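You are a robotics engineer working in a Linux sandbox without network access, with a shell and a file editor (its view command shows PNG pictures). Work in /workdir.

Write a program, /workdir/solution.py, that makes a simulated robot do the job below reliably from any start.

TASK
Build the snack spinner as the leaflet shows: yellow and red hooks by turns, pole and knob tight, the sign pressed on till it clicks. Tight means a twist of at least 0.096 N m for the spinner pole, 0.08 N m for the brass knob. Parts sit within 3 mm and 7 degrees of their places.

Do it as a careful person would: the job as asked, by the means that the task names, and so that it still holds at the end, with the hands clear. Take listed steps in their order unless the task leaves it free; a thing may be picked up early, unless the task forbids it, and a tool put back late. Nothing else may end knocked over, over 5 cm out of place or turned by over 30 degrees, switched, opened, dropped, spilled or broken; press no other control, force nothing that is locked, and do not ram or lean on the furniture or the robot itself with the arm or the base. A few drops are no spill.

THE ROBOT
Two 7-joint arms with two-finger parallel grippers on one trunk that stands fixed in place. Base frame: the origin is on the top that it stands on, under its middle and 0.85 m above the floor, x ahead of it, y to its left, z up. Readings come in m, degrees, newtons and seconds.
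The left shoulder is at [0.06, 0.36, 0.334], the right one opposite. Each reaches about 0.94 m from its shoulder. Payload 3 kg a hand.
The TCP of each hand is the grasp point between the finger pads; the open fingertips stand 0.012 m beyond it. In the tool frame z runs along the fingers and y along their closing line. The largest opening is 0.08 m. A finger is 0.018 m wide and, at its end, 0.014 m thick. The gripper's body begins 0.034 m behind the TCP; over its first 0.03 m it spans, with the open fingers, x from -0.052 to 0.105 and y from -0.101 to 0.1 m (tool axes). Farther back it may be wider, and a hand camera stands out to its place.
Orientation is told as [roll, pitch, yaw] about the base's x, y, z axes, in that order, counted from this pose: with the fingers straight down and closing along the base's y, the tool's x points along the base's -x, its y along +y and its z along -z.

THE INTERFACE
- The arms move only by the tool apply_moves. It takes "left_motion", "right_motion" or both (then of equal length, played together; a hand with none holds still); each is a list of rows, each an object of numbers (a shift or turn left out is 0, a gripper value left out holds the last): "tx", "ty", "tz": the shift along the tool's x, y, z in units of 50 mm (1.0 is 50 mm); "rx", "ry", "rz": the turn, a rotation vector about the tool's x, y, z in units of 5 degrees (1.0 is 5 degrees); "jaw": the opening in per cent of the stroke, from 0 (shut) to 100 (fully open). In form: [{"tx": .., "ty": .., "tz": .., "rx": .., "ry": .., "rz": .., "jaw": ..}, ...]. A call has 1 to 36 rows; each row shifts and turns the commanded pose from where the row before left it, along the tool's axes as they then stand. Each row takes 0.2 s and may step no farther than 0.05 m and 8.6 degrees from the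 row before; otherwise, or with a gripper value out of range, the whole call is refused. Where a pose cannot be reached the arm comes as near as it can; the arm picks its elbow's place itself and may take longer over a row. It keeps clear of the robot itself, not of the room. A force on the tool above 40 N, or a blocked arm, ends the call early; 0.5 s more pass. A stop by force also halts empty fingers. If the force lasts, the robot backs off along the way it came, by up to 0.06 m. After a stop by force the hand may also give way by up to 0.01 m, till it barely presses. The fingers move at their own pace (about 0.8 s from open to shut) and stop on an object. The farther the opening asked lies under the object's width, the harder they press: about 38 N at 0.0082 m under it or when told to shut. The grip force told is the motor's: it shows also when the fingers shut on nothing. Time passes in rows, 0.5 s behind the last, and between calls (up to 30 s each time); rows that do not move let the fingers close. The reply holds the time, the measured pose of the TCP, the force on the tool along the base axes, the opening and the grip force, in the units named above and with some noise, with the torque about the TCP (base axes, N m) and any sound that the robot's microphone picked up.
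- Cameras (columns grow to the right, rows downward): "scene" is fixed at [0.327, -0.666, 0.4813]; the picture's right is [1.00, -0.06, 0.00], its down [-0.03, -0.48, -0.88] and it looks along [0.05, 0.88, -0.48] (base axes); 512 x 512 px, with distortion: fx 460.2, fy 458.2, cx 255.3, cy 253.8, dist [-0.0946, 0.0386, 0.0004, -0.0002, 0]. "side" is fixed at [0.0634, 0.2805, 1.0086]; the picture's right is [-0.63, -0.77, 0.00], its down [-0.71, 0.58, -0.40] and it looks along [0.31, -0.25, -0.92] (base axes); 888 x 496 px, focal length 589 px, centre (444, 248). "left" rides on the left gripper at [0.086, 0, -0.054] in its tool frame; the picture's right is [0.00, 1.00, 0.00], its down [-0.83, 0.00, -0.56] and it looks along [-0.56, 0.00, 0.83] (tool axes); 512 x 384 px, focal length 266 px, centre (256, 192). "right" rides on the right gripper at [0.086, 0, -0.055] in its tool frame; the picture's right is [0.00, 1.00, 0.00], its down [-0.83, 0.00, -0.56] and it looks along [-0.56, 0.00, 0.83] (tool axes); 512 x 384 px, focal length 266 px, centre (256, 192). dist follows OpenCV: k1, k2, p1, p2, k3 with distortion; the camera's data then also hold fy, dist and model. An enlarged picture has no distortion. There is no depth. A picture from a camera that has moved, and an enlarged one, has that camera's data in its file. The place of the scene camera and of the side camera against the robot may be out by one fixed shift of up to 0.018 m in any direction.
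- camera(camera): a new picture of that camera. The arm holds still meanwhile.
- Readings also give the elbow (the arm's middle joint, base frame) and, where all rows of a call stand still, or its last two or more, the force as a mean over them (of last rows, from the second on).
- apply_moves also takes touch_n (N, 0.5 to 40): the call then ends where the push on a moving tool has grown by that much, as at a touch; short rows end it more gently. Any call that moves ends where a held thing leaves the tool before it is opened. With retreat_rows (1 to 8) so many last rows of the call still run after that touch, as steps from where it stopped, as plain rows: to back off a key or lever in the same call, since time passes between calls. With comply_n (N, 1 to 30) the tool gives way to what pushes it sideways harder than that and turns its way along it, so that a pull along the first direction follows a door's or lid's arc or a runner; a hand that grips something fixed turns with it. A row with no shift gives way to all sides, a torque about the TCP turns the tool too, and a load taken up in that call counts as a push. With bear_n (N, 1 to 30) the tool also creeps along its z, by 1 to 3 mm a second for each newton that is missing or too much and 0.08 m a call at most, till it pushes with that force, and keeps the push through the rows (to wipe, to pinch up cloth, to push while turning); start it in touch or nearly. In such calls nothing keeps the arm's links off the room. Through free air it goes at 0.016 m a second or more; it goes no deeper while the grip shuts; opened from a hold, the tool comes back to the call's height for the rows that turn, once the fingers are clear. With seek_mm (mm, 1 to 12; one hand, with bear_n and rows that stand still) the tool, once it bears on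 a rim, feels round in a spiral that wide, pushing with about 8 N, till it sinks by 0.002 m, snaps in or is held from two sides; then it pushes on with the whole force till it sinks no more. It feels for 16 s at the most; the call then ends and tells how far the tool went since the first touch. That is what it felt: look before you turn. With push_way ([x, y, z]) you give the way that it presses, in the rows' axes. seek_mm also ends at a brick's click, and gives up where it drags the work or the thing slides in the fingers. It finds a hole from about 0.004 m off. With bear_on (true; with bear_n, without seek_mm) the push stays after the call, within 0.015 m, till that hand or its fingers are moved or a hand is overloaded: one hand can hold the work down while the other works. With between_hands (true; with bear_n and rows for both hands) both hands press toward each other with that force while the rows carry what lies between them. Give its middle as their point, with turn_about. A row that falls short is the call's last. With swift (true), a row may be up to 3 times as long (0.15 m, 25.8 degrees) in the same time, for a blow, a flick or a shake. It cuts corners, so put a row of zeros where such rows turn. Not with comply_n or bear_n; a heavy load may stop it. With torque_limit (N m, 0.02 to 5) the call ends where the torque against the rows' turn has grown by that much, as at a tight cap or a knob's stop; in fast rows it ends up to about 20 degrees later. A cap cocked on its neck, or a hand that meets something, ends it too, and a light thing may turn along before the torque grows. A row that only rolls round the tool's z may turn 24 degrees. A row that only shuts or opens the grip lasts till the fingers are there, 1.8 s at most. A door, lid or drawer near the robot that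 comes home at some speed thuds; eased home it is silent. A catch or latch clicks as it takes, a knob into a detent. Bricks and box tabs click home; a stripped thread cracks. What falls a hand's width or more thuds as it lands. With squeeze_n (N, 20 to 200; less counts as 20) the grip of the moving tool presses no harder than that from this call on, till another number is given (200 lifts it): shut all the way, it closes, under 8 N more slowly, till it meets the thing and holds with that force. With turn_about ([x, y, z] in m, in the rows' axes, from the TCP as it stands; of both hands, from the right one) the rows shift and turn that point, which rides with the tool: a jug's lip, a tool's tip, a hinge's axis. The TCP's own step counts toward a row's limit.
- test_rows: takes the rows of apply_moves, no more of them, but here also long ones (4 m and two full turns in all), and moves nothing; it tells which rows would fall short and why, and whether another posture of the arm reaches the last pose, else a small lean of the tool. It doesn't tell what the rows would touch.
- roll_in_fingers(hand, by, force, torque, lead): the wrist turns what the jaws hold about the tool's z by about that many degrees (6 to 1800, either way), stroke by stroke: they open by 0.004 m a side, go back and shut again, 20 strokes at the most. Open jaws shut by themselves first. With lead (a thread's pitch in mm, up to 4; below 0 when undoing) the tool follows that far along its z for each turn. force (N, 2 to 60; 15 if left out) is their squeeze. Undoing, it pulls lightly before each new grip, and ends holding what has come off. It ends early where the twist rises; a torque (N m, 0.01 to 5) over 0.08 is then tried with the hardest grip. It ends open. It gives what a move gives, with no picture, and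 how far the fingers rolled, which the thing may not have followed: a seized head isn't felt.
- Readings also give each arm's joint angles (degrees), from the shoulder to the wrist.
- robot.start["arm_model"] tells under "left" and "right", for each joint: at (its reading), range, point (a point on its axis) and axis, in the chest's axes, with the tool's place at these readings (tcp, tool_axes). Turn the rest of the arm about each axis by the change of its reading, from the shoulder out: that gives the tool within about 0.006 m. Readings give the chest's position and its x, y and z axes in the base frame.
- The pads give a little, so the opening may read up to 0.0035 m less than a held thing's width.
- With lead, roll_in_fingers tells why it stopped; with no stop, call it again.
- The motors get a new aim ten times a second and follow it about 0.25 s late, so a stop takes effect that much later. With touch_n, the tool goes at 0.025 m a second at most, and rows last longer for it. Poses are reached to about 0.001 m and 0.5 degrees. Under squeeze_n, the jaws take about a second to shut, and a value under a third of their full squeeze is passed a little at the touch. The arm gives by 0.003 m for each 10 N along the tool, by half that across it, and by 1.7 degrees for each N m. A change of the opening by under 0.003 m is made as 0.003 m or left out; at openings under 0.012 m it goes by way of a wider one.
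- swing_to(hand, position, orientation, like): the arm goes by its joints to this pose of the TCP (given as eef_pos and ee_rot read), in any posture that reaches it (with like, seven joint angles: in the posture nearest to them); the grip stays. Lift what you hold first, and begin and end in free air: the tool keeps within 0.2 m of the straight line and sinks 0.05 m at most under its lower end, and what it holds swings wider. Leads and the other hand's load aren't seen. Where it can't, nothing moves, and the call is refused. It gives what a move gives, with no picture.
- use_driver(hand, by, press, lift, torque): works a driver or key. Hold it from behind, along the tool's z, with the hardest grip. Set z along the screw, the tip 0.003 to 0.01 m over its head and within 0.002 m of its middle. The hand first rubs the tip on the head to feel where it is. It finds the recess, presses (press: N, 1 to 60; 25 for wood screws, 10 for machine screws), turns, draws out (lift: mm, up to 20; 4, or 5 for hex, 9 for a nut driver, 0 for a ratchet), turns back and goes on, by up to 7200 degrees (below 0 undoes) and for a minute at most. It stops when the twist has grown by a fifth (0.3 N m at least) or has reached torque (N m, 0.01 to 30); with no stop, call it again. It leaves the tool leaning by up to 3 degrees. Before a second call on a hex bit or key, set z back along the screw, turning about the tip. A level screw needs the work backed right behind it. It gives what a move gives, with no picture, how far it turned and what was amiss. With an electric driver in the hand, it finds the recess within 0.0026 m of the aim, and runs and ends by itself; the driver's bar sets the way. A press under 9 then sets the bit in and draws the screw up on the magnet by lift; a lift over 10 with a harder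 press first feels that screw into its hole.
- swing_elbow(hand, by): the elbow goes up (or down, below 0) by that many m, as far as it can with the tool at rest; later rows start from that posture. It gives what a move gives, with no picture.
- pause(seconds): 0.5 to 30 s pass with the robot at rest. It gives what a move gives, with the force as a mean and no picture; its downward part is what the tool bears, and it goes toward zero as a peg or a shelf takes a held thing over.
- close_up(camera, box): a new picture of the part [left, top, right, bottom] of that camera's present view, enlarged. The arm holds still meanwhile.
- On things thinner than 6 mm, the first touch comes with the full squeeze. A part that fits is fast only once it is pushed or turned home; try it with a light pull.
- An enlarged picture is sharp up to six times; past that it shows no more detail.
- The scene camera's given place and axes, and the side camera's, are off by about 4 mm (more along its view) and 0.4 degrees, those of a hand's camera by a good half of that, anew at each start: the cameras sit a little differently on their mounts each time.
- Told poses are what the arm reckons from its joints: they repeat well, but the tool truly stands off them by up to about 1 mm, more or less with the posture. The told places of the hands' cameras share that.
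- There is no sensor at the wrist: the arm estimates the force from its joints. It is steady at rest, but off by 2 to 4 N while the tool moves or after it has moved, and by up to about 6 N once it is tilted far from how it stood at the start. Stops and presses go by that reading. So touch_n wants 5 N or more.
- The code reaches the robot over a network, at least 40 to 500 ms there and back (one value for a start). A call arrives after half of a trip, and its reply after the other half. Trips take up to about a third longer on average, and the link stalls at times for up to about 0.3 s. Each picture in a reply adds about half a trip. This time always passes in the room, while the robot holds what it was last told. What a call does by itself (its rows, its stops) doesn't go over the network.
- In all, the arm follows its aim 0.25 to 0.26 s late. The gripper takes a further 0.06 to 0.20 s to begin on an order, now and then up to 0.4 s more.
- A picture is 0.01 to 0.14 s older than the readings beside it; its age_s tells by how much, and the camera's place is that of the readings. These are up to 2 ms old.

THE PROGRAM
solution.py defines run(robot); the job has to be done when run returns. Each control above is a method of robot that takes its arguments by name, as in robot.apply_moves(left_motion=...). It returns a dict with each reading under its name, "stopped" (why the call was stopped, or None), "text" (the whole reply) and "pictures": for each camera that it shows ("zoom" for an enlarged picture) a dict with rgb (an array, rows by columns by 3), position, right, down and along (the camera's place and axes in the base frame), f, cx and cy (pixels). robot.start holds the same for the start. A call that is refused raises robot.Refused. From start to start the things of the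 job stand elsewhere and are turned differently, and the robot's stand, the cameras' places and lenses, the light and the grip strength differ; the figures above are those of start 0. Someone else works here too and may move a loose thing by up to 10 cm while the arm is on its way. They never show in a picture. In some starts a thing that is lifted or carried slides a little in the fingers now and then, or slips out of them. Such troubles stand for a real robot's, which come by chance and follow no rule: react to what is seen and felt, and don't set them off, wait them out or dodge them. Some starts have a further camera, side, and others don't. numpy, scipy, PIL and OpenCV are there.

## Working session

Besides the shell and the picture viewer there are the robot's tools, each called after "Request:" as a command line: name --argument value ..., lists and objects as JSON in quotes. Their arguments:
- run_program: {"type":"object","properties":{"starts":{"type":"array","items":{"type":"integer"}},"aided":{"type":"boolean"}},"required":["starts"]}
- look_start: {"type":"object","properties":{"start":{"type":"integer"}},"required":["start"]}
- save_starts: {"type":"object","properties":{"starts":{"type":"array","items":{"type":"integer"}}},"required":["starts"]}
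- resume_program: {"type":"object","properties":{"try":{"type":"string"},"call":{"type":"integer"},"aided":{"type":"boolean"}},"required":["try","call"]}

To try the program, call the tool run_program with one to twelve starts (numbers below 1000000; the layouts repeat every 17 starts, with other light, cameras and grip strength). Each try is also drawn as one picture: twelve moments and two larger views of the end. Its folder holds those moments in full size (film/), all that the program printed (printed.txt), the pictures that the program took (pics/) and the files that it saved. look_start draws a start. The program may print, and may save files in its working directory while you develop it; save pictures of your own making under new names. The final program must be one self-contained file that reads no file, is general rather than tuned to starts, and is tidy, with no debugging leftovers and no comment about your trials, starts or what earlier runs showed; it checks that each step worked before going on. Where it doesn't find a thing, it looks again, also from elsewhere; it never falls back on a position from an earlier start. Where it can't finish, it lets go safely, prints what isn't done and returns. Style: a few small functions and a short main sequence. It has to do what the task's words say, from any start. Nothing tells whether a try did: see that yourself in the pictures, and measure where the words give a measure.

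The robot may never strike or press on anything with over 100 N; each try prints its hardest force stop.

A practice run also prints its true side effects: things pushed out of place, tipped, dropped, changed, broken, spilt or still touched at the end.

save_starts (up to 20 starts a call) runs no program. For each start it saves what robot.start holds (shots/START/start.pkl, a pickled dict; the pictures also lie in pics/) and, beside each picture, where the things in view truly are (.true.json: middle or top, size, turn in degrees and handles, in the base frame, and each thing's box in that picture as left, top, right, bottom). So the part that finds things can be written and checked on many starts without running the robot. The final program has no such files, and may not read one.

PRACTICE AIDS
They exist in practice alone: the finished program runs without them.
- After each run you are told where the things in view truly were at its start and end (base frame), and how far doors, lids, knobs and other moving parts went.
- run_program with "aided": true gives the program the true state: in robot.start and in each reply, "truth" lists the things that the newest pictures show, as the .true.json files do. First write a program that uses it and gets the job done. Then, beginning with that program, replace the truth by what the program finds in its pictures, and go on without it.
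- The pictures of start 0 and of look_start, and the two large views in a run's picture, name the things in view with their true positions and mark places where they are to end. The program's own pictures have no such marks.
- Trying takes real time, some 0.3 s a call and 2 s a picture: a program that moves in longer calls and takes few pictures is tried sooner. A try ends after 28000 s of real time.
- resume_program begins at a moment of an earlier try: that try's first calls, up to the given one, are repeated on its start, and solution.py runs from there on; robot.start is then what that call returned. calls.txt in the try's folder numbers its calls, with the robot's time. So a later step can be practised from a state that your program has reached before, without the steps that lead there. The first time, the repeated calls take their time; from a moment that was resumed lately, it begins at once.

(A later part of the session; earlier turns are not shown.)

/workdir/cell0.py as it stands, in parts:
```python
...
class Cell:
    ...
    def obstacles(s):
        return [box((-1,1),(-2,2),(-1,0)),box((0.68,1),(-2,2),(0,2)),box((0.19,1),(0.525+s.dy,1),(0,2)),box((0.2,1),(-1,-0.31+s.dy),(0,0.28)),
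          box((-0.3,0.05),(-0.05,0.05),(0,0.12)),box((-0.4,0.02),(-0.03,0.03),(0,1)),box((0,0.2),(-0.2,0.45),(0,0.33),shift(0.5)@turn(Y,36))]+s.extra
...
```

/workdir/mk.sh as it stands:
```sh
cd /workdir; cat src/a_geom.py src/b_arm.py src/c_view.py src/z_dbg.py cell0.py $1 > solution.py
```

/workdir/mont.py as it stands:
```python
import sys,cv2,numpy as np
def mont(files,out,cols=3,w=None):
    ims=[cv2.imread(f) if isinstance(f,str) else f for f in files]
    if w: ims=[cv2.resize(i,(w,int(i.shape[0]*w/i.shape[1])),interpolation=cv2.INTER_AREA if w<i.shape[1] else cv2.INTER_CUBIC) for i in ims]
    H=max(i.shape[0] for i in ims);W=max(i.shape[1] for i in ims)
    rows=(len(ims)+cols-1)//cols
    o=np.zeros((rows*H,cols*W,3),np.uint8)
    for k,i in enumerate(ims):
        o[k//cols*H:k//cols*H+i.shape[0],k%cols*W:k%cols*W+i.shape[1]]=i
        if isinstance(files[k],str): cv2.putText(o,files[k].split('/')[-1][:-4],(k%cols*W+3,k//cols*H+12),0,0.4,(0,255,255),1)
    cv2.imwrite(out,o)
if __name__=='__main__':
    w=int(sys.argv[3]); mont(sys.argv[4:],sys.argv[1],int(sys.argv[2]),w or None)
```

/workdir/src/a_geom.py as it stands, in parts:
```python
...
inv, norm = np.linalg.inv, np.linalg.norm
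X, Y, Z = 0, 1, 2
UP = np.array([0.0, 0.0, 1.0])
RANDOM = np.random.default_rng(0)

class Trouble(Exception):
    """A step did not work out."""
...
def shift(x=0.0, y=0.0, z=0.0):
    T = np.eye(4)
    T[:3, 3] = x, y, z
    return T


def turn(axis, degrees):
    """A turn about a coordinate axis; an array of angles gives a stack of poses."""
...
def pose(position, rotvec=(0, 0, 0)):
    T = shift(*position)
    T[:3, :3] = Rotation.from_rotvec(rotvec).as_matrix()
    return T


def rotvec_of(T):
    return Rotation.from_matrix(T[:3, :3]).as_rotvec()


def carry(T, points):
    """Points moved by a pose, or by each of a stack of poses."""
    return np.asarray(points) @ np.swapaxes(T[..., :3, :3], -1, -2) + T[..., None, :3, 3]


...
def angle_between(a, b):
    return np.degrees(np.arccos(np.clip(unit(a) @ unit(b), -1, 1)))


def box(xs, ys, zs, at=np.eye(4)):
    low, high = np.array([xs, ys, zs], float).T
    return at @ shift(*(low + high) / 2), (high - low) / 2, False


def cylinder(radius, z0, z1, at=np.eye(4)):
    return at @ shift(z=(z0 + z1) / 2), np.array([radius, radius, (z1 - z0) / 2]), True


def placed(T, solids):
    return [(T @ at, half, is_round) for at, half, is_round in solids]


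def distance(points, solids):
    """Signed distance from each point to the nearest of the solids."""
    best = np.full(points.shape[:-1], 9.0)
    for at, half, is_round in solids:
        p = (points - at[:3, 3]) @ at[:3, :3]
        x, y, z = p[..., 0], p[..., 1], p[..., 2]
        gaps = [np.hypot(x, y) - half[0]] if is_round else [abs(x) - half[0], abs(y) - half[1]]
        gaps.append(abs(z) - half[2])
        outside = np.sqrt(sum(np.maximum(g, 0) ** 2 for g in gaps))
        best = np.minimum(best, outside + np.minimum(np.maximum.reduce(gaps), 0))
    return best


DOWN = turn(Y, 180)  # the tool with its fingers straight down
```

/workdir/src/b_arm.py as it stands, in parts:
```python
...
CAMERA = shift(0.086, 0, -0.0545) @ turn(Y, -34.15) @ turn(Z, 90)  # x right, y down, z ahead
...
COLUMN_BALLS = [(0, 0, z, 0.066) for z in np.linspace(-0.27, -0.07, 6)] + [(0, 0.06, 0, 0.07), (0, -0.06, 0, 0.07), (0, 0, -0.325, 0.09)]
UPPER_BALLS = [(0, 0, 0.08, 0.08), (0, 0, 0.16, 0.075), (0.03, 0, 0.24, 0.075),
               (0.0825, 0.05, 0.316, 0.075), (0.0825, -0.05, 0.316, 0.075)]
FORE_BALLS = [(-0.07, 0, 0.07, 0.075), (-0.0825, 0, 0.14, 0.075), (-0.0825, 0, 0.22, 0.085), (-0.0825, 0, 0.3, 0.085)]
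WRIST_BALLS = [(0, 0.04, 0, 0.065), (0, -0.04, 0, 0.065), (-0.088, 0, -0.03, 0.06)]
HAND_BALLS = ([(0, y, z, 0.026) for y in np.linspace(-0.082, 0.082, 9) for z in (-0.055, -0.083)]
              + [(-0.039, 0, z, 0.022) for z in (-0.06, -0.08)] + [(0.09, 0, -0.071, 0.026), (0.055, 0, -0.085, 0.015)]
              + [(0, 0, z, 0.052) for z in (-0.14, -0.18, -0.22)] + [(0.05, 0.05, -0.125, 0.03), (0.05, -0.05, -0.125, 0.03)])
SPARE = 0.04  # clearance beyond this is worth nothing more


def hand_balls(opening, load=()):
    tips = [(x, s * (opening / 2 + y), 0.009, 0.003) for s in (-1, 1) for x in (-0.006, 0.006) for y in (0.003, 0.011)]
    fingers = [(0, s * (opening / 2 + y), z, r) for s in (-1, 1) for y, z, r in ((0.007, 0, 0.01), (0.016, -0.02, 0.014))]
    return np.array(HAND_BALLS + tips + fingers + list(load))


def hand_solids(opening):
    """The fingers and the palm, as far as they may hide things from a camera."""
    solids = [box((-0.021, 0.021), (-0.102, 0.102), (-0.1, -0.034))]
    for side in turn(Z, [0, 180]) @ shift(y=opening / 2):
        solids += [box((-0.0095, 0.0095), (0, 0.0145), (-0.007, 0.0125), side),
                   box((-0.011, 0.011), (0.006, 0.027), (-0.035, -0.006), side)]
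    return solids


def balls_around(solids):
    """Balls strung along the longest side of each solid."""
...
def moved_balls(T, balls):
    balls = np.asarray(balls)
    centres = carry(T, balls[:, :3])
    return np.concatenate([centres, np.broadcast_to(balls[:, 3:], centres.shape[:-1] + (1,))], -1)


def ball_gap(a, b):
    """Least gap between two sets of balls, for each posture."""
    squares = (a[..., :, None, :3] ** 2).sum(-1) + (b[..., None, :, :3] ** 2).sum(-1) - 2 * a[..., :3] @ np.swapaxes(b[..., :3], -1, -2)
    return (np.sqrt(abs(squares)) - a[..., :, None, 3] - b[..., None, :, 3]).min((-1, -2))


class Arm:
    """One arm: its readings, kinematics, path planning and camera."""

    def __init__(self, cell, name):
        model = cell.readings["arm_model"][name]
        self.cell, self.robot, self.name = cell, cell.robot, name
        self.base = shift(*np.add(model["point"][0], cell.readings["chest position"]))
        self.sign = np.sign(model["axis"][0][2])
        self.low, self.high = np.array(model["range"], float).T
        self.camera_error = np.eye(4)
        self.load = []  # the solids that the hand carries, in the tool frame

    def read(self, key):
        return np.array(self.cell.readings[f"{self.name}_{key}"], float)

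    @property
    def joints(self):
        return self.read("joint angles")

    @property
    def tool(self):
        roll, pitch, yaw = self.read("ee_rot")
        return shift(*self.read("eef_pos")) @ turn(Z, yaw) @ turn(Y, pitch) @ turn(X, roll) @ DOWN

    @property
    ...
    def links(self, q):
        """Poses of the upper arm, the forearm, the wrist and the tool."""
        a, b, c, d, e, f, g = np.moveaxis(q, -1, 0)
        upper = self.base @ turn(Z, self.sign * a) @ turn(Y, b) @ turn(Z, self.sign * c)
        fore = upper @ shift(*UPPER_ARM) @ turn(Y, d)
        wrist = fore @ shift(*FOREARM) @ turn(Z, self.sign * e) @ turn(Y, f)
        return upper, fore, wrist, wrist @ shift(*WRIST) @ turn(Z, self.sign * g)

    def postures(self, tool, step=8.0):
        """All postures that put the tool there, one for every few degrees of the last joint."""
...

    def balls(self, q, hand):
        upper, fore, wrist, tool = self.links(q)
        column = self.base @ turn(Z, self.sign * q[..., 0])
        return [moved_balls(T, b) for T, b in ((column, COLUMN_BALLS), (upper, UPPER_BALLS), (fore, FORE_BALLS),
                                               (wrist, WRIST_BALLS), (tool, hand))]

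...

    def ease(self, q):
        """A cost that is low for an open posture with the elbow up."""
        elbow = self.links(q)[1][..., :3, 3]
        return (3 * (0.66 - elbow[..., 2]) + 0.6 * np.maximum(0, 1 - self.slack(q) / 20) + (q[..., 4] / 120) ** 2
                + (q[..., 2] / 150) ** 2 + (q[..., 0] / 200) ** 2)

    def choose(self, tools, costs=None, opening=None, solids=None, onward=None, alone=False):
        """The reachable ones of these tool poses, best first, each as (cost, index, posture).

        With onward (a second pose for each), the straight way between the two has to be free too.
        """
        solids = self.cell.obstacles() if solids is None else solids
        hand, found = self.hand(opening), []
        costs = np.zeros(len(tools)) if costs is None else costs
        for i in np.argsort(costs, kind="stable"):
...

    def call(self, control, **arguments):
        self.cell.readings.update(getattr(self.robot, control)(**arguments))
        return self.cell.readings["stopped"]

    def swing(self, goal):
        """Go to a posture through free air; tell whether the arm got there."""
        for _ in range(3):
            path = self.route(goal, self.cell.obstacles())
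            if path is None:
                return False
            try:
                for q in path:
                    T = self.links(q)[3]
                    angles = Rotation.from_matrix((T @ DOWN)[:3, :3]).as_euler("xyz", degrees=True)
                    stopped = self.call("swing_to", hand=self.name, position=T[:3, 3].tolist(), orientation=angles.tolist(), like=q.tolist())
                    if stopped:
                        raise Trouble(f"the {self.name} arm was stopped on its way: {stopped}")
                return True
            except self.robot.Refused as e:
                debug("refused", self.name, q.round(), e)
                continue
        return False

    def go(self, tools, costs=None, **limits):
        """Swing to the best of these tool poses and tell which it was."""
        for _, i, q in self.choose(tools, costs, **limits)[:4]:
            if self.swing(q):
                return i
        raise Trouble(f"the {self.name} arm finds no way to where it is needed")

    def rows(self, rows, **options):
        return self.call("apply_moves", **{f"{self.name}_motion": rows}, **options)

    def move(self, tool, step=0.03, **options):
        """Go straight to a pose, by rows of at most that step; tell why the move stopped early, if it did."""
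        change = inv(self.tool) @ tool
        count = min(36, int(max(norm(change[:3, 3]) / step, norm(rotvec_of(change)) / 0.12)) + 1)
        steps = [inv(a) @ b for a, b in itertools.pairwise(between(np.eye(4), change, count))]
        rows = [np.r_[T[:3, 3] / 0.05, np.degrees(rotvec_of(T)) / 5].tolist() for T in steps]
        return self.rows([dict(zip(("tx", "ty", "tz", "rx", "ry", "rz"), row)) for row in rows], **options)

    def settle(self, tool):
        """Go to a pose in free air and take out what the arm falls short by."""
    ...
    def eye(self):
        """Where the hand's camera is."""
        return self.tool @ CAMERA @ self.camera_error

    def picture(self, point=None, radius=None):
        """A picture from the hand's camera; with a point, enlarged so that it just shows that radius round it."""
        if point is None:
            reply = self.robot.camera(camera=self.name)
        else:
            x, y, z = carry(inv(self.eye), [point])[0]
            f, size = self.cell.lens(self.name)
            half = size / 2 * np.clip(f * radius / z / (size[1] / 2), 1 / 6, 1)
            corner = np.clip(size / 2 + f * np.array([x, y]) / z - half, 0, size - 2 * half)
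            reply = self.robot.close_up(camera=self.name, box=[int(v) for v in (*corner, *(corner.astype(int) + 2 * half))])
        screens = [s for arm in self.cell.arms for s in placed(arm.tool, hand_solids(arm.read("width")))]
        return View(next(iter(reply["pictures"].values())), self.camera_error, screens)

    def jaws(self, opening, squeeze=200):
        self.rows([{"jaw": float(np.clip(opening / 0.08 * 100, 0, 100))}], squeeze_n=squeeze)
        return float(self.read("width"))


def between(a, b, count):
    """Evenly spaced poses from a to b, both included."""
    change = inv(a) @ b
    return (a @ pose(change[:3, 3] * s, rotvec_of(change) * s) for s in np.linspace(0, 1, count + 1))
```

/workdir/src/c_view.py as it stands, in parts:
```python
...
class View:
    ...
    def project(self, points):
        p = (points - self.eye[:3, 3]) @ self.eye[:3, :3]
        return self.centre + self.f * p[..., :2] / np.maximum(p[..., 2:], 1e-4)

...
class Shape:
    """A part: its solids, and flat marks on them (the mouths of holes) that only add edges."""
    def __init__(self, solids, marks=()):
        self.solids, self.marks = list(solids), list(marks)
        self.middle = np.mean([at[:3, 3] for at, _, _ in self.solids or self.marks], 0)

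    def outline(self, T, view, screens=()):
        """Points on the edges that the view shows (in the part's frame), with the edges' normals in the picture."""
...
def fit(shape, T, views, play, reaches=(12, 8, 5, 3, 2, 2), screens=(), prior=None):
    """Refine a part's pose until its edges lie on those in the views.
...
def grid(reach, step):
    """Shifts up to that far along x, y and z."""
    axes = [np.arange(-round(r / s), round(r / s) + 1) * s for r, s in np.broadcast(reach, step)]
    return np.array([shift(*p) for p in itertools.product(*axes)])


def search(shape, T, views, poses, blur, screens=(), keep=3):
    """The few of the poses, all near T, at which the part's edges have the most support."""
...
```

```bash
cd /workdir && mkdir -p old && cp -r src old/src1 && cp cell0.py old/ && python3 - <<'E'
s=open('src/a_geom.py').read()
a=s.index('def box('); b=s.index('DOWN = ')
s=s[:a]+'''def box(xs, ys, zs, at=np.eye(4)):
    low, high = np.array([xs, ys, zs], float).T
    return at @ shift(*(low + high) / 2), (high - low) / 2, False


def bar(xs, ys, zs, at=np.eye(4)):
    """A box given in millimetres."""
    return box(*np.array([xs, ys, zs]) * MM, at)


def rod(radius, z0, z1, at=np.eye(4)):
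    """A cylinder along z, given in millimetres."""
    return at @ shift(z=(z0 + z1) / 2 * MM), np.array([radius, radius, (z1 - z0) / 2]) * MM, True


def placed(T, solids):
    return [(T @ at, half, is_round) for at, half, is_round in solids]


def gaps_to(balls, solids):
    """The gap between a set of balls (x, y, z, radius) and each of the solids."""
    at, half, is_round = map(np.array, zip(*solids))
    back = inv(at)[:, :3].astype(np.float32)
    centres = balls[..., :3].astype(np.float32)
    x, y, z = (abs(centres @ back[:, k, :3].T + back[:, k, 3]) for k in (X, Y, Z))
    sides = [p - h for p, h in zip((np.where(is_round, np.hypot(x, y), x), y, z), half.T.astype(np.float32))]
    sides[Y] = np.where(is_round, sides[X], sides[Y])
    x, y, z = (np.maximum(side, 0) for side in sides)
    outside = np.sqrt(x * x + y * y * ~is_round + z * z)
    return (outside + np.minimum(np.maximum.reduce(sides), 0) - balls[..., 3:]).min(-2)


'''+s[b:]
s=s.replace("UP = np.array([0.0, 0.0, 1.0])\n","MM = 0.001\n")
open('src/a_geom.py','w').write(s)

s=open('src/b_arm.py').read()
s=s.replace('''SPARE = 0.04  # clearance beyond this is worth nothing more
''','')
a=s.index('def hand_balls'); b=s.index('def hand_solids')
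s=s[:a]+'''def finger_balls(opening):
    tips = [(x, s * (opening / 2 + y), 0.009, 0.003) for s in (-1, 1) for x in (-0.006, 0.006) for y in (0.003, 0.011)]
    return tips + [(0, s * (opening / 2 + y), z, r) for s in (-1, 1) for y, z, r in ((0.007, 0, 0.01), (0.016, -0.02, 0.014))]


'''+s[b:]
a=s.index('    def balls(self'); b=s.index('    def ease')
s=s[:a]+'''    def balls(self, q, fingers):
        upper, fore, wrist, tool = self.links(q)
        column = self.base @ turn(Z, self.sign * q[..., 0])
        return [moved_balls(T, b) for T, b in ((column, COLUMN_BALLS), (upper, UPPER_BALLS), (fore, FORE_BALLS),
                                               (wrist, WRIST_BALLS), (tool, HAND_BALLS + fingers))]

    def fingers(self):
        """Balls that wrap the fingers and what they carry."""
        return finger_balls(self.read("width")) + balls_around(self.load)

    def clearance(self, q, fingers, solids, alone=False):
        """How far these postures keep from each solid, from the arm itself and from the other arm."""
        column, upper, fore, wrist, hand = self.balls(q, fingers)
        moving = np.concatenate([upper, fore, wrist, hand], -2)
        other = self.other.balls(self.other.joints, self.other.fingers())
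        gaps = [ball_gap(hand, np.concatenate([column, upper], -2)), ball_gap(wrist, column) + 0.01,
                ball_gap(hand, fore[..., :3, :]) + 0.02, ball_gap(moving, other[0] if alone else np.concatenate(other)) - 0.01]
        return np.concatenate([gaps_to(moving, solids), np.stack(gaps, -1)], -1)

'''+s[b:]
a=s.index('    def choose('); b=s.index('    def call(')
s=s[:a]+'''    def choose(self, ways, costs=None, fingers=None, solids=None, alone=False, enough=3):
        """The ways that the arm can follow, best first, each as (cost, index, first posture).

        A way is a list of tool poses with short straight moves between them.
        """
        fingers, solids = fingers or self.fingers(), solids or self.cell.obstacles()
        costs = np.zeros(len(ways)) if costs is None else np.array(costs, float)
        hand_costs = np.zeros(len(ways))
        for i, way in enumerate(ways):
            steps = np.array([way[0]] + [T for a, b in itertools.pairwise(way) for T in list(between(a, b, 3))[1:]])
            hand_gaps = gaps_to(moved_balls(steps, HAND_BALLS), solids).min(0)
            finger_gaps = gaps_to(moved_balls(steps, fingers), solids).min(0)
            hand_costs[i] = crowding(hand_gaps - 0.003, 0.03) + crowding(finger_gaps, 0.008)
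        costs, found = costs + hand_costs, []
        for i in np.argsort(costs, kind="stable"):
            if costs[i] > 50 or (len(found) >= enough and costs[i] + 1 > sorted(found)[enough - 1][0]):
                break
            q = self.postures(ways[i][0])
            first = q = q[np.argsort(self.ease(q))[:14]]
            cost = np.zeros(len(q))
            for k, tool in enumerate(ways[i] if len(q) else ()):
                if k:
                    ahead = np.r_[self.postures(tool), [q[0] + 360]]
                    apart = abs(ahead[None] - q[:, None]).max(-1)
                    q, cost = ahead[apart.argmin(1)], cost + 99 * (apart.min(1) > 40)
                gaps = self.clearance(q, [], solids, alone)
                cost = np.maximum(cost, self.ease(q) + crowding(gaps, 0.03))
            cost += costs[i] + norm(first - self.joints, axis=1) / 600
            if len(cost) and cost.min() < 50:
                found.append((cost.min(), i, first[cost.argmin()]))
        return sorted(found, key=lambda f: f[0])

    def route(self, goal):
        """Postures that lead to the goal through free air: two random trees, joined and shortened."""
        fingers, solids = self.fingers(), self.cell.obstacles() + [LOW_THINGS]
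        ends = np.array([self.joints, goal])
        end_gaps = self.clearance(ends, fingers, solids)

        def free(a, b):
            q = np.linspace(a, b, int(abs(b - a).max() / 2.5) + 2)
            near_ends = end_gaps - 0.002 + 0.0004 * norm(q[:, None] - ends, axis=-1)[..., None]
            return (self.clearance(q, fingers, solids) > np.minimum(margin, near_ends.min(1))).all()

        trees, margin = [[[ends[0]]], [[goal]]], 0.025
        path = list(ends) if free(*ends) else None
        for k in range(1200):
            if path:
                break
            margin = max(0.01, 0.025 - k / 20000)
            mine, theirs = trees[k % 2], trees[1 - k % 2]
            aim = ends[0] + RANDOM.random() * (goal - ends[0]) + RANDOM.normal(0, 15 + k / 20, 7)
            aim = np.clip(aim, self.low + 6, self.high - 6)
            branch = min(mine, key=lambda b: norm(b[-1] - aim))
            aim = branch[-1] + (aim - branch[-1]) * min(1, RANDOM.uniform(10, 60) / norm(aim - branch[-1]))
            if free(branch[-1], aim):
                mine.append(branch + [aim])
                meet = min(theirs, key=lambda b: norm(b[-1] - aim))
                if free(aim, meet[-1]):
                    path = (mine[-1] + meet[::-1])[::-1 if k % 2 else 1]
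        if not path:
            return None
        short = [0]
        while short[-1] < len(path) - 1:
            short.append(next(j for j in range(len(path) - 1, short[-1], -1) if j == short[-1] + 1 or free(path[short[-1]], path[j])))
        return [q for a, b in itertools.pairwise(short)
                for q in np.linspace(path[a], path[b], int(abs(path[b] - path[a])[:6].max() / 50) + 2)[1:]]

'''+s[b:]
s=s.replace("self.route(goal, self.cell.obstacles())","self.route(goal)")
s=s.replace('''    def go(self, tools, costs=None, **limits):
        """Swing to the best of these tool poses and tell which it was."""
        for _, i, q in self.choose(tools, costs, **limits)[:4]:''','''    def go(self, ways, costs=None, **limits):
        """Swing to the start of the best of these ways and tell which it was."""
        for _, i, q in self.choose(ways, costs, **limits)[:4]:''')
s=s.replace('''class Arm:''','''def crowding(gaps, wanted):
    """A cost for gaps that are narrower than wanted; it is prohibitive where there is no gap."""
    return (np.maximum(0, 1 - gaps / wanted) ** 2).sum(-1) + 99 * (gaps.min(-1) <= 0)


class Arm:''')
s=s.replace('''def finger_balls''','''LOW_THINGS = box((0, 1), (-1, 1), (0, 0.035))  # whatever may lie on the table


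def finger_balls''').replace(''']


LOW_THINGS''',''']
LOW_THINGS''')
s=s.replace('''    balls = np.asarray(balls)
    centres''','''    balls = np.asarray(balls, float)
    centres''')
open('src/b_arm.py','w').write(s)
E
grep -n "LOW_THINGS" -B3 -A3 src/b_arm.py | head -30; sed -n '/^def balls_around/,/^def moved/p' src/b_arm.py
```

```text
16-              + [(0, 0, z, 0.052) for z in (-0.14, -0.18, -0.22)] + [(0.05, 0.05, -0.125, 0.03), (0.05, -0.05, -0.125, 0.03)])
17-
18-
19:LOW_THINGS = box((0, 1), (-1, 1), (0, 0.035))  # whatever may lie on the table
20-
21-
22-def finger_balls(opening):
--
181-
182-    def route(self, goal):
183-        """Postures that lead to the goal through free air: two random trees, joined and shortened."""
184:        fingers, solids = self.fingers(), self.cell.obstacles() + [LOW_THINGS]
185-        ends = np.array([self.joints, goal])
186-        end_gaps = self.clearance(ends, fingers, solids)
187-
def balls_around(solids):
    """Balls strung along the longest side of each solid."""
    balls = []
    for at, half, _ in solids:
        long, radius = half.argmax(), np.sort(half)[1]
        reach = half[long] - radius
        for s in np.linspace(-reach, reach, int(2 * reach / 0.02) + 2):
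            balls.append((*(at[:3, 3] + s * at[:3, long]), radius))
    return balls


def moved_balls(T, balls):
```

```bash
cd /workdir && cat > src/d_parts.py <<'E'


# ---------------------------------------------------------------- the parts

ALL_ROUND = np.arange(0, 360, 15)


def grips(height, tilts, x=0.0):
    """Tool poses from above with the fingertips that many mm over the part's base, each with its cost."""
    return [(shift(x * MM, 0, height * MM + 0.008 * np.cos(a) + 0.009 * abs(np.sin(a))) @ DOWN @ turn(Y, tilt) @ shift(z=-0.004), abs(tilt) / 40)
            for tilt, a in zip(tilts, np.radians(tilts))]


def leaning(tilts, step):
    """Ways to stand upright or to lean to any side."""
    return [np.eye(4)] + [turn(Z, a) @ turn(Y, tilt) @ turn(Z, -a) for tilt in tilts for a in range(0, 360, step)]


class Part:
    """A thing on the table. Its frame has z up as it sits on the spinner, and its origin at its base."""

    def __init__(self, name, shape, rests, width=0.0, holds=(), spins=(0,)):
        self.name, self.shape = name, shape
        self.rests = rests  # the ways it may be turned as it lies about
        self.width, self.holds = width * MM, holds  # where the fingers take it
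        self.spins = turn(Z, spins)  # the turns that leave it the same to the fingers
        self.pose = None

    @property
    def solids(self):
        return [] if self.pose is None else placed(self.pose, self.shape.solids)


FOOT = Shape([rod(85, 0, 16), rod(4, 22, 33.8), rod(3, 33.8, 36)])
POLE = Shape([rod(12.6, 0, 22.5), rod(8, 22.5, 145), rod(13.9, 145, 150), rod(5, 150, 182), rod(3, 182, 191.5)])
RING = Shape([rod(13, 0.6, 7.4), rod(12.4, 0, 8)], [rod(5.5, 8, 8)])
HUB = Shape([rod(29, 0, 22)], [rod(5.45, 22, 22)] + [bar((15, 23), (-4, 4), (22, 22), turn(Z, a)) for a in range(0, 360, 60)])
KNOB = Shape([rod(12.8, 0, 14), rod(13, 14, 29.2), rod(3.27, 29.2, 41)])
HOOK = Shape([bar((-3.75, 46), (-3.5, 3.5), (0, 15.8)), rod(1.5, 46, 95, shift(z=0.008) @ turn(Y, 90)),
              rod(1.5, 0, 14, shift(0.095, 0, 0.008) @ turn(Y, 42))])
SIGN = Shape([rod(7.2, 0, 14.5), bar((-44, 44), (-2.4, 2.4), (14.5, 64))])
PEGS = [(30, -45), (90, 0), (0, 25), (-80, 35), (-80, -35)]
PART_BOARD = Shape([bar((-125, 125), (-75, 75), (0, 10))] + [rod(3.5, 10, 21, shift(x * MM, y * MM)) for x, y in PEGS])
HOOK_BOARD = Shape([bar((-125, 125), (-75, 75), (0, 21))])
E
cat > src/e_job.py <<'E'


# ---------------------------------------------------------------- handling

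def above(T, height):
    return shift(z=height) @ T


def locate(part, guess, views, play, screens, reach=0.005):
    """The pose near the guess at which the views show the part."""
    starts = search(part.shape, guess, views, grid((reach, reach, 0), 0.001) @ guess, 3, screens)
    T, quality = max((fit(part.shape, S, views, play, (8, 5, 3, 2, 2), screens, guess) for S in starts), key=lambda f: f[1])
    D = inv(guess) @ T; debug("  locate", part.name, quality, T[:3, 3] * 1000, D[:3, 3] * 1000, np.degrees(rotvec_of(D)).round(1)); keep(part.name, views, part.shape, T)
    if quality < 0.35:
        raise Trouble(f"the {part.name} is not where it was")
    return T


def plan_grip(cell, part, holds, seats):
    """Bring a hand over the part, such that it can take it and set it on one of the seats."""
    fingers = finger_balls(part.width) + finger_balls(part.width + OPEN_BY)
    solids, options = cell.obstacles(but=part), []
    for arm in cell.arms:
        tries = []
        for hold, cost in holds:
            ends = arm.choose([[above(S @ hold, 0.05), S @ hold] for S in seats], None, fingers, solids, True, 1) if len(seats) else [(0,)]
            tries += [(spin @ hold, cost + ends[0][0]) for spin in part.spins if ends]
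        ways = [[above(part.pose @ hold, 0.05), part.pose @ hold] for hold, _ in tries]
        costs = [cost + 6 * abs(way[1][Z, Y]) for way, (_, cost) in zip(ways, tries)]
        options += [(cost, arm, tries[i][0], q) for cost, i, q in arm.choose(ways, costs, fingers, solids, True)]
    for cost, arm, hold, q in sorted(options, key=lambda option: option[0])[:6]:
        cell.park(arm.other)
        arm.jaws(part.width + OPEN_BY)
        if arm.swing(q):
            debug("grip", part.name, arm.name, cost, "tilt", angle_between(hold[:3, 2], -np.eye(3)[2]), q.round())
            return arm, hold
    raise Trouble(f"no hand can take the {part.name}")


def reach_for(cell, part, holds, seats=()):
    """Put the open fingers of a hand round the part."""
    arm, hold = plan_grip(cell, part, holds, seats)
    view = arm.picture(*part.shape.extent(part.pose))
    part.pose = locate(part, part.pose, [view], (0.003, 0.003, 0.001, 1, 1, 2), cell.screens(but=part))
    arm.settle(above(part.pose @ hold, 0.025))
    if arm.feel(part.pose @ hold) > 0.002:
        raise Trouble(f"something is in the way at the {part.name}")
    return arm, hold


def take(cell, part, holds, seats):
    """Pick the part up."""
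    arm, hold = reach_for(cell, part, holds, seats)
    width = arm.jaws(0); say(arm, "shut")
    if abs(width - part.width) > 0.003:
        raise Trouble(f"the fingers missed the {part.name}")
    arm.grip, part.pose = inv(hold), None
    arm.move(above(arm.tool, 0.02), 0.005)
    arm.move(above(arm.tool, 0.03))
    arm.load = placed(arm.grip, part.shape.solids)
    return arm


def measure_grip(arm, part):
    """Find how the part really lies in the fingers."""
    T, shape = arm.tool @ arm.grip, part.shape.moved(arm.grip)
    views = [arm.picture(*part.shape.extent(T)), arm.picture(T[:3, 3], 0.025)]
    tool, quality = fit(shape, arm.tool, views, (0.003, 0.0003, 0.003, 0.5, 4, 1), (30, 20, 12, 8, 5, 3, 2, 2))
    D = inv(arm.tool) @ tool; debug("  held", part.name, quality, D[:3, 3] * 1000, np.degrees(rotvec_of(D)).round(1)); keep("held", views, shape, tool)
    arm.grip = inv(arm.tool) @ tool @ arm.grip
    arm.load = placed(arm.grip, part.shape.solids)


def set_on(cell, arm, part, base, seats, depth):
    """Lower the held part on to the base part, by that depth from its first touch; seats are in the base's frame."""
    def tool(seat):
        return base.pose @ seat @ inv(arm.grip)

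    fingers = finger_balls(part.width) + finger_balls(part.width + OPEN_BY)
    aside = shift(-0.025)
    ways = [[above(tool(S), depth + 0.045), above(tool(S), depth + 0.012) @ aside, above(tool(S), depth), tool(S)] for S in seats]
    i = arm.go(ways, fingers=fingers)
    measure_grip(arm, part)
    views = []
    for T in (ways[i][0], ways[i][1]):
        arm.move(T)
        views.append(arm.picture(above(base.pose @ seats[i], depth)[:3, 3], 0.035))
    base.pose = locate(base, base.pose, views, (0.003, 0.003, 0.0007, 0.1, 0.1, 3), cell.screens(but=base))
    arm.move(above(tool(seats[i]), depth + 0.01))
    arm.settle(above(tool(seats[i]), depth + 0.002)); say(arm, "over")
    arm.feel(above(tool(seats[i]), -0.003)); say(arm, "down")
    left = (arm.tool - tool(seats[i]))[Z, 3]
    debug("  left", left * 1000)
    if left > 0.003:
        arm.rows([{}] * 2, bear_n=8, seek_mm=3, push_way=(-arm.tool[Z, :3]).tolist()); say(arm, "seek")
        left = (arm.tool - tool(seats[i]))[Z, 3]
        debug("  left", left * 1000)
    return seats[i]


def let_go(arm, part):
    part.pose, arm.load = arm.tool @ arm.grip, []
    arm.jaws(part.width + OPEN_BY)
    arm.move(above(arm.tool, 0.05), 0.015)


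def screw(cell, part, holds, lead, squeeze):
    arm, hold = reach_for(cell, part, holds)
    start = part.pose @ hold
    ahead, back = arm.cell.readings[f"{arm.name} joints allow a turn about the tool's z of"]
    debug(ahead, back)
    for stroke in range(16):
        arm.jaws(part.width + 0.008)
        arm.roll(-60 if stroke == 0 else -120)
        arm.settle(start @ turn(Z, -60))
        arm.jaws(0, squeeze)
        arm.roll(120, lead)
        twist = float(arm.read("torque")[Z])
        t = truths(cell)
        arm.jaws(part.width + 0.008)
        twist -= float(arm.read("torque")[Z])
        debug("  stroke", stroke, twist, arm.tool[:3, 3] * 1000, arm.joints.round(), [(k, t[k]["yaw"], t[k]["centre"][2]) for k in (part.name, "spinner foot", "spinner pole") if k in t], cell.readings.get("sound"))
        if twist > 0.12:
            break
        start = start @ shift(z=lead / 3)
    arm.move(above(arm.tool, 0.05), 0.015)


OPEN_BY = 0.014
E
python3 - <<'E'
s=open('/workdir/src/c_view.py').read()
s=s.replace('''        self.middle = np.mean([at[:3, 3] for at, _, _ in self.solids or self.marks], 0)
''','''        corners = np.concatenate([carry(at, [half, -half]) for at, half, _ in self.solids or self.marks])
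        self.middle, self.radius = (corners.min(0) + corners.max(0)) / 2, np.ptp(corners, axis=0).max() / 2

    def extent(self, T):
        """The middle of the part at that pose, and a radius that takes it in with room to spare."""
        return carry(T, [self.middle])[0], self.radius + 0.012

    def moved(self, T):
        return Shape(placed(T, self.solids), placed(T, self.marks))
''')
open('/workdir/src/c_view.py','w').write(s)
s=open('/workdir/src/b_arm.py').read()
s=s.replace('''    @property
    def eye(self):''','''    def feel(self, tool, force=6):
        """Go slowly to a pose, but stop at a touch; tell how far the tool is short of it."""
        for _ in range(4):
            before = self.tool
            if not self.move(tool, 0.003, touch_n=force) or norm((self.tool - before)[:3, 3]) < 0.0015:
                break
        return norm((tool - self.tool)[:3, 3])

    def roll(self, degrees, lead=0.0):
        """Turn about the tool's z, following a thread of that lead."""
        count = int(abs(degrees) / 15) + 1
        if self.rows([{"rz": degrees / count / 5, "tz": degrees / count / 360 * lead / 0.05}] * count):
            raise Trouble(f"the {self.name} hand was stopped: {self.cell.readings['stopped']}")

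    @property
    def eye(self):''')
s=s.replace('''        screens = [s for arm in self.cell.arms for s in placed(arm.tool, hand_solids(arm.read("width")))]''','''        screens = [s for arm in self.cell.arms for s in placed(arm.tool, hand_solids(arm.read("width")) + arm.load * with_load)]''').replace("def picture(self, point=None, radius=None):","def picture(self, point=None, radius=None, with_load=True):")
open('/workdir/src/b_arm.py','w').write(s)
s=open('/workdir/src/e_job.py').read()
s=s.replace("views = [arm.picture(*part.shape.extent(T)), arm.picture(T[:3, 3], 0.025)]","views = [arm.picture(*part.shape.extent(T), with_load=False), arm.picture(T[:3, 3], 0.025, with_load=False)]")
open('/workdir/src/e_job.py','w').write(s)
E
cat > src/z_dbg.py <<'E'


import pickle
LOG = []
def debug(*a):
    print(*[np.round(x, 2) if isinstance(x, (np.ndarray, float)) else x for x in a])
np.set_printoptions(suppress=True, linewidth=200)
def keep(tag, views, shape, T):
    for v in views:
        im = v.rgb[:, :, ::-1].copy()
        p, n = shape.outline(T, v)
        for u in v.project(carry(T, p)): cv2.circle(im, tuple(int(x * 16) for x in u), 12, (255, 0, 255), -1, cv2.LINE_AA, 4)
        cv2.putText(im, '%d %s' % (len(LOG), tag), (3, 14), 0, 0.5, (0, 255, 255), 1)
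        cv2.imwrite('k%03d.jpg' % len(LOG), im); LOG.append(0)
def say(A,tag):
    r=A.cell.readings; t=r['text']
    debug('  '+tag,'t=%.0f'%r['time_s'],(A.tool[:3,3]*1000).round(1),'F',A.read('ft_force').round(1),'w',A.read('width')*1000,'g',A.read('grip_force'),'|',str(r['stopped'])[:70],'|',' '.join(l for l in t.split('\n') if not l.startswith(('left_','right_','time_s','chest','right joints','left joints','stopped in row')))[:200])
def truths(c,cam='scene'):
    return {t['name']:t for t in c.robot.camera(camera=cam).get('truth',[])}
E
cat > cell0.py <<'E'
def seg(a,b): return bar(*[sorted(v) for v in zip(a,b)])
FE=[seg((8.79,9.47,-5),(8.79,9.47,8)),seg((-7,8.35,-5.6),(7,8.35,-5.6)),seg((8.79,14.35,-5),(8.79,14.35,8)),seg((8.79,3,-5.6),(8.79,7,-5.6)),seg((-8.79,1.5,-5.6),(-8.79,6,-5.6))]
def calibrate(A):
    A.camera_error=np.eye(4)
    side=placed(shift(y=0.04),FE); mirror=[(shift(*(at[:3,3]*[1,-1,1])),h,r) for at,h,r in side]
    sh=Shape([],side+mirror); views=[A.picture(p,0.018) for p in carry(A.tool,[(0.005,0.047,0),(0.005,-0.047,0)])]
    for v in views: v.screens=[]
    T,q=max((fit(sh,S,views,(4e-3,4e-3,4e-3,.2,.2,.2),(12,8,5,3,2,2),prior=A.tool) for S in search(sh,A.tool,views,A.tool@CAMERA@grid((0.007,0.007,0.01),(0.001,0.001,0.002))@inv(CAMERA),4,keep=5)),key=lambda f:f[1])
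    A.camera_error=inv(views[0].eye)@A.tool@inv(T)@views[0].eye
    debug('cal',A.name,q,A.camera_error[:3,3]*1000,np.degrees(rotvec_of(A.camera_error)))
def eye_at(P,az,el,d,roll=0):
    return shift(*P)@turn(Z,az)@turn(Y,-90-el)@turn(Z,-90+roll)@shift(z=-d)@inv(CAMERA)
class Cell:
    def __init__(s, robot):
        s.robot=robot; s.readings=dict(robot.start); s.arms=[Arm(s,'right'),Arm(s,'left')]; s.dy=0; s.parts=[]
    def lens(s,n): return 266.,np.array([512,384])
    def screens(s,but=None): return [x for p in s.parts if p is not but for x in p.solids]
    def obstacles(s,but=None):
        return [box((-1,1),(-2,2),(-1,0)),box((0.68,1),(-2,2),(0,2)),box((0.19,1),(0.525+s.dy,1),(0,2)),box((0.2,1),(-1,-0.31+s.dy),(0,0.28)),
          box((-0.3,0.05),(-0.05,0.05),(0,0.12)),box((-0.4,0.02),(-0.03,0.03),(0,1)),box((0,0.2),(-0.2,0.45),(0,0.33),shift(0.5)@turn(Y,36))]+s.screens(but)
    def park(s,A):
        P=np.array([0.36,0.38 if A.name=='left' else -0.33,0.55])
        if norm(A.tool[:3,3]-P)>0.02: A.go([[shift(*P)@turn(Z,y)@DOWN] for y in (0,30,-30)])
E
cat > mk.sh <<'E'
cd /workdir; cat src/a_geom.py src/b_arm.py src/c_view.py src/d_parts.py src/e_job.py src/z_dbg.py cell0.py $1 > solution.py
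E
cat > e4.py <<'E'
def run(robot):
    c=Cell(robot); R,L=c.arms
    T={t['name']:t for t in robot.start['truth']}
    def at(n,z): return shift(*T[n]['centre'][:2],z)@turn(Z,T[n]['yaw'])
    foot=Part('spinner foot',FOOT,[]); pole=Part('spinner pole',POLE,[],10,grips(153,[0]),ALL_ROUND)
    ring=Part('bearing ring',RING,[],26,grips(1.5,[0,15,-15,30,45]),ALL_ROUND); hub=Part('spinner hub',HUB,[],58,grips(4,[0,15,-15,30]),ALL_ROUND)
    knob=Part('brass knob',KNOB,[],26,[(shift(z=0.016)@DOWN@turn(Y,t),abs(abs(t)-60)/60) for t in (45,60,75,90,-45,-60,-75,-90)],ALL_ROUND)
    sign=Part('snack sign',SIGN,[],5,grips(42,[0,15,-15]),[0,180])
    pb=Part('pb',PART_BOARD,[]); hb=Part('hb',HOOK_BOARD,[])
    foot.pose=at('spinner foot',0); pole.pose=at('spinner pole',0.01); ring.pose=at('bearing ring',0.01); hub.pose=at('spinner hub',0.01); sign.pose=at('snack sign',0.01)
    knob.pose=shift(0.324,-0.172,0.023)@turn(Z,39)@turn(Y,90)@shift(z=-0.0205)
    pb.pose=shift(0.357,-0.12)@turn(Z,3); hb.pose=at('hook board',0)@turn(Z,90)
    hooks=[]
    for t in robot.start['truth']:
        if t['name'].endswith(' hook'):
            h=Part(t['name'],HOOK,[],7,[(turn(Z,0)@shift(0.032)@turn(Z,s)@g,k) for s in (0,180) for g,k in grips(2.5,[0,15,-15,30,-30])]); h.pose=shift(*t['centre'][:2],0.021)@turn(Z,t['yaw'])@shift(-0.051); hooks.append(h)
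    c.parts=[foot,pole,ring,hub,knob,sign,pb,hb]+hooks
    L.move(shift(0.45,0.38,0.38)@DOWN)
    calibrate(L); calibrate(R)
    def mount(part,base,z,depth):
        seats=[shift(z=z)@turn(Z,a) for a in ALL_ROUND]
        A=take(c,part,part.holds,[base.pose@S for S in seats])
        set_on(c,A,part,base,seats,depth); let_go(A,part); return A
    mount(pole,foot,0.0265,0.0095)
    screw(c,pole,pole.holds,0.0015,28); pole.pose[2,3]=0.022
    mount(ring,pole,0.150,0.042)
    mount(hub,pole,0.158,0.034)
    mount(knob,pole,0.185,0.007)
    screw(c,knob,grips(6,[0]),0.001,20)
E
sh mk.sh e4.py
```

```text
(no output)
```

Request:
run_program --starts '[3]' --aided true

```text
start 3: the program crashed; ended at 59 s after 40 calls; force stops 0; side effects: none; picture: runs/020_start3/film.png
truly, at the start (base frame, m): spinner foot middle [0.274, 0.104, 0.018], turned -131.0 degrees; bearing ring middle [0.259, -0.153, 0.014], turned 135.0 degrees; spinner hub middle [0.356, -0.095, 0.021], turned -87.0 degrees; yellow hook middle [0.245, 0.354, 0.023], turned -90.0 degrees; yellow hook middle [0.285, 0.354, 0.023], turned -90.0 degrees; red hook middle [0.325, 0.354, 0.023], turned -90.0 degrees; red hook middle [0.365, 0.354, 0.023], turned -90.0 degrees; yellow hook middle [0.405, 0.354, 0.023], turned -90.0 degrees; red hook middle [0.445, 0.354, 0.023], turned -90.0 degrees; spinner pole middle [0.389, -0.163, 0.106], turned -87.0 degrees; brass knob middle [0.325, -0.174, 0.023], turned 39.0 degrees; snack sign middle [0.447, -0.116, 0.042], turned -87.0 degrees; spinner leaflet middle [0.62, 0.066, 0.133], turned -88.0 degrees; right curtain middle [0.176, 0.723, 0.359], slid to 0.6446 (shut 0.0, open 0.806); hook board middle [0.345, 0.35, 0.011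], turned -90.0 degrees; bean packet middle [0.18, 0.59, 0.06], turned -90.0 degrees
truly, at the end (base frame, m): spinner foot middle [0.274, 0.104, 0.018], turned -131.0 degrees; bearing ring middle [0.259, -0.153, 0.014], turned 135.0 degrees; spinner hub middle [0.356, -0.095, 0.021], turned -87.0 degrees; yellow hook middle [0.245, 0.354, 0.023], turned -90.0 degrees; yellow hook middle [0.285, 0.354, 0.023], turned -90.0 degrees; red hook middle [0.325, 0.354, 0.023], turned -90.0 degrees; red hook middle [0.365, 0.354, 0.023], turned -90.0 degrees; yellow hook middle [0.405, 0.354, 0.023], turned -90.0 degrees; red hook middle [0.445, 0.354, 0.023], turned -90.0 degrees; spinner pole middle [0.275, 0.147, 0.118], turned -105.0 degrees; brass knob middle [0.324, -0.172, 0.023], turned 121.0 degrees; snack sign middle [0.447, -0.116, 0.042], turned -87.0 degrees; crown cap middle [0.392, -0.351, 0.273], turned -76.0 degrees; crown cap middle [0.49, -0.343, 0.273], turned -52.0 degrees; crown cap middle [0.421, -0.485, 0.273], turned -98.0 degrees; crown cap middle [0.513, -0.463, 0.273], turned -112.0 degrees
truly, parts that move: right curtain slides from 0 (shut) to 806 (open) mm: 644.6 at the start, 644.6 to 644.6 on the way, 644.6 at the end; ring pull turns from 0 (shut) to 85 (open) degrees: -0 at the start, -0 to -0 on the way, -0 at the end
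cal left 0.89 [-0.57  0.82 -0.73] [0.03 0.02 0.05]
cal right 0.79 [ 1.85 -0.45 -4.4 ] [0.02 0.07 0.09]
grip spinner pole left 1.02 tilt 0.0 [ 40.  19.  19. 110.  -8.  52.  -9.]
  locate spinner pole 0.74 [ 388.12 -161.55    9.83] [-1.49 -0.8  -0.17] [0.  0.3 0. ]
  shut t=21 [ 388.5 -162.4  173.9] F [-0.9  0.9  0.3] w 9.9 g 29.2 | None | 
  held spinner pole 0.61 [-0.52  0.27 -0.53] [ 0.  -0.2 -0. ]
  locate spinner foot 0.75 [272.87 105.56  -0.  ] [-0.43 -1.88 -0.  ] [ 0.  0. -0.]
  over t=34 [272.3 106.7 202.1] F [-0.1  2.5 -1.6] w 9.9 g 28.9 | None | 
  down t=37 [273.  106.6 199.9] F [-0.7  2.1 -0.6] w 9.9 g 29.5 | stopped in row 3 (left hand): the force on the tool changed by as much | 
  left 8.94
  seek t=54 [273.3 108.7 199. ] F [-2.2 -0.2  7.6] w 9.9 g 28.6 | None | the left tool went since the first touch: [-0.0003, 0.0029, -0.0007]
  left 8.04
grip spinner pole left 0.48 tilt 0.0 [ 42. -34.   9. 164.   7.  49. -41.]
  locate spinner pole 0.23 [272.36 107.66  34.49] [-0.84 -1.23 -0.04] [ 1.1  0.2 -0. ]
Traceback (most recent call last):
  File "solution.py", line 827, in run
    screw(c,pole,pole.holds,0.0015,28); pole.pose[2,3]=0.022
    ~~~~~^^^^^^^^^^^^^^^^^^^^^^^^^^^^^
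  File "solution.py", line 739, in screw
    arm, hold = reach_for(cell, part, holds)
                ~~~~~~~~~^^^^^^^^^^^^^^^^^^^
  File "solution.py", line 675, in reach_for
    part.pose = locate(part, part.pose, [view], (0.003, 0.003, 0.001, 1, 1, 2), cell.screens(but=part))
                ~~~~~~^^^^^^^^^^^^^^^^^^^^^^^^^^^^^^^^^^^^^^^^^^^^^^^^^^^^^^^^^^^^^^^^^^^^^^^^^^^^^^^^^
  File "solution.py", line 646, in locate
    raise Trouble(f"the {part.name} is not where it was")
<run_path>.Trouble: the spinner pole is not where it was
```

```bash
cd /workdir; ls runs/020_start3 runs/020_start3/*/ | head -60; python3 mont.py /tmp/m.png 3 0 $(find runs/020_start3 -name 'k*.jpg' | sort)
```

```text
runs/020_start3:
calls.txt
film
film.png
k000.jpg
k001.jpg
k002.jpg
k003.jpg
k004.jpg
k005.jpg
pics
printed.txt
solution.py

runs/020_start3/film/:
00_0s.png
01_7s.png
02_7s.png
03_13s.png
04_19s.png
05_25s.png
06_25s.png
07_31s.png
08_37s.png
09_54s.png
10_54s.png
11_59s.png

runs/020_start3/pics/:
000_left.json
000_left.png
000_right.json
000_right.png
000_scene.json
000_scene.png
000_side.json
000_side.png
002_zoom.json
002_zoom.png
003_zoom.json
003_zoom.png
004_zoom.json
004_zoom.png
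005_zoom.json
005_zoom.png
013_zoom.json
013_zoom.png
026_zoom.json
026_zoom.png
027_zoom.json
027_zoom.png
029_zoom.json
029_zoom.png
031_zoom.json
031_zoom.png
047_zoom.json
047_zoom.png
```

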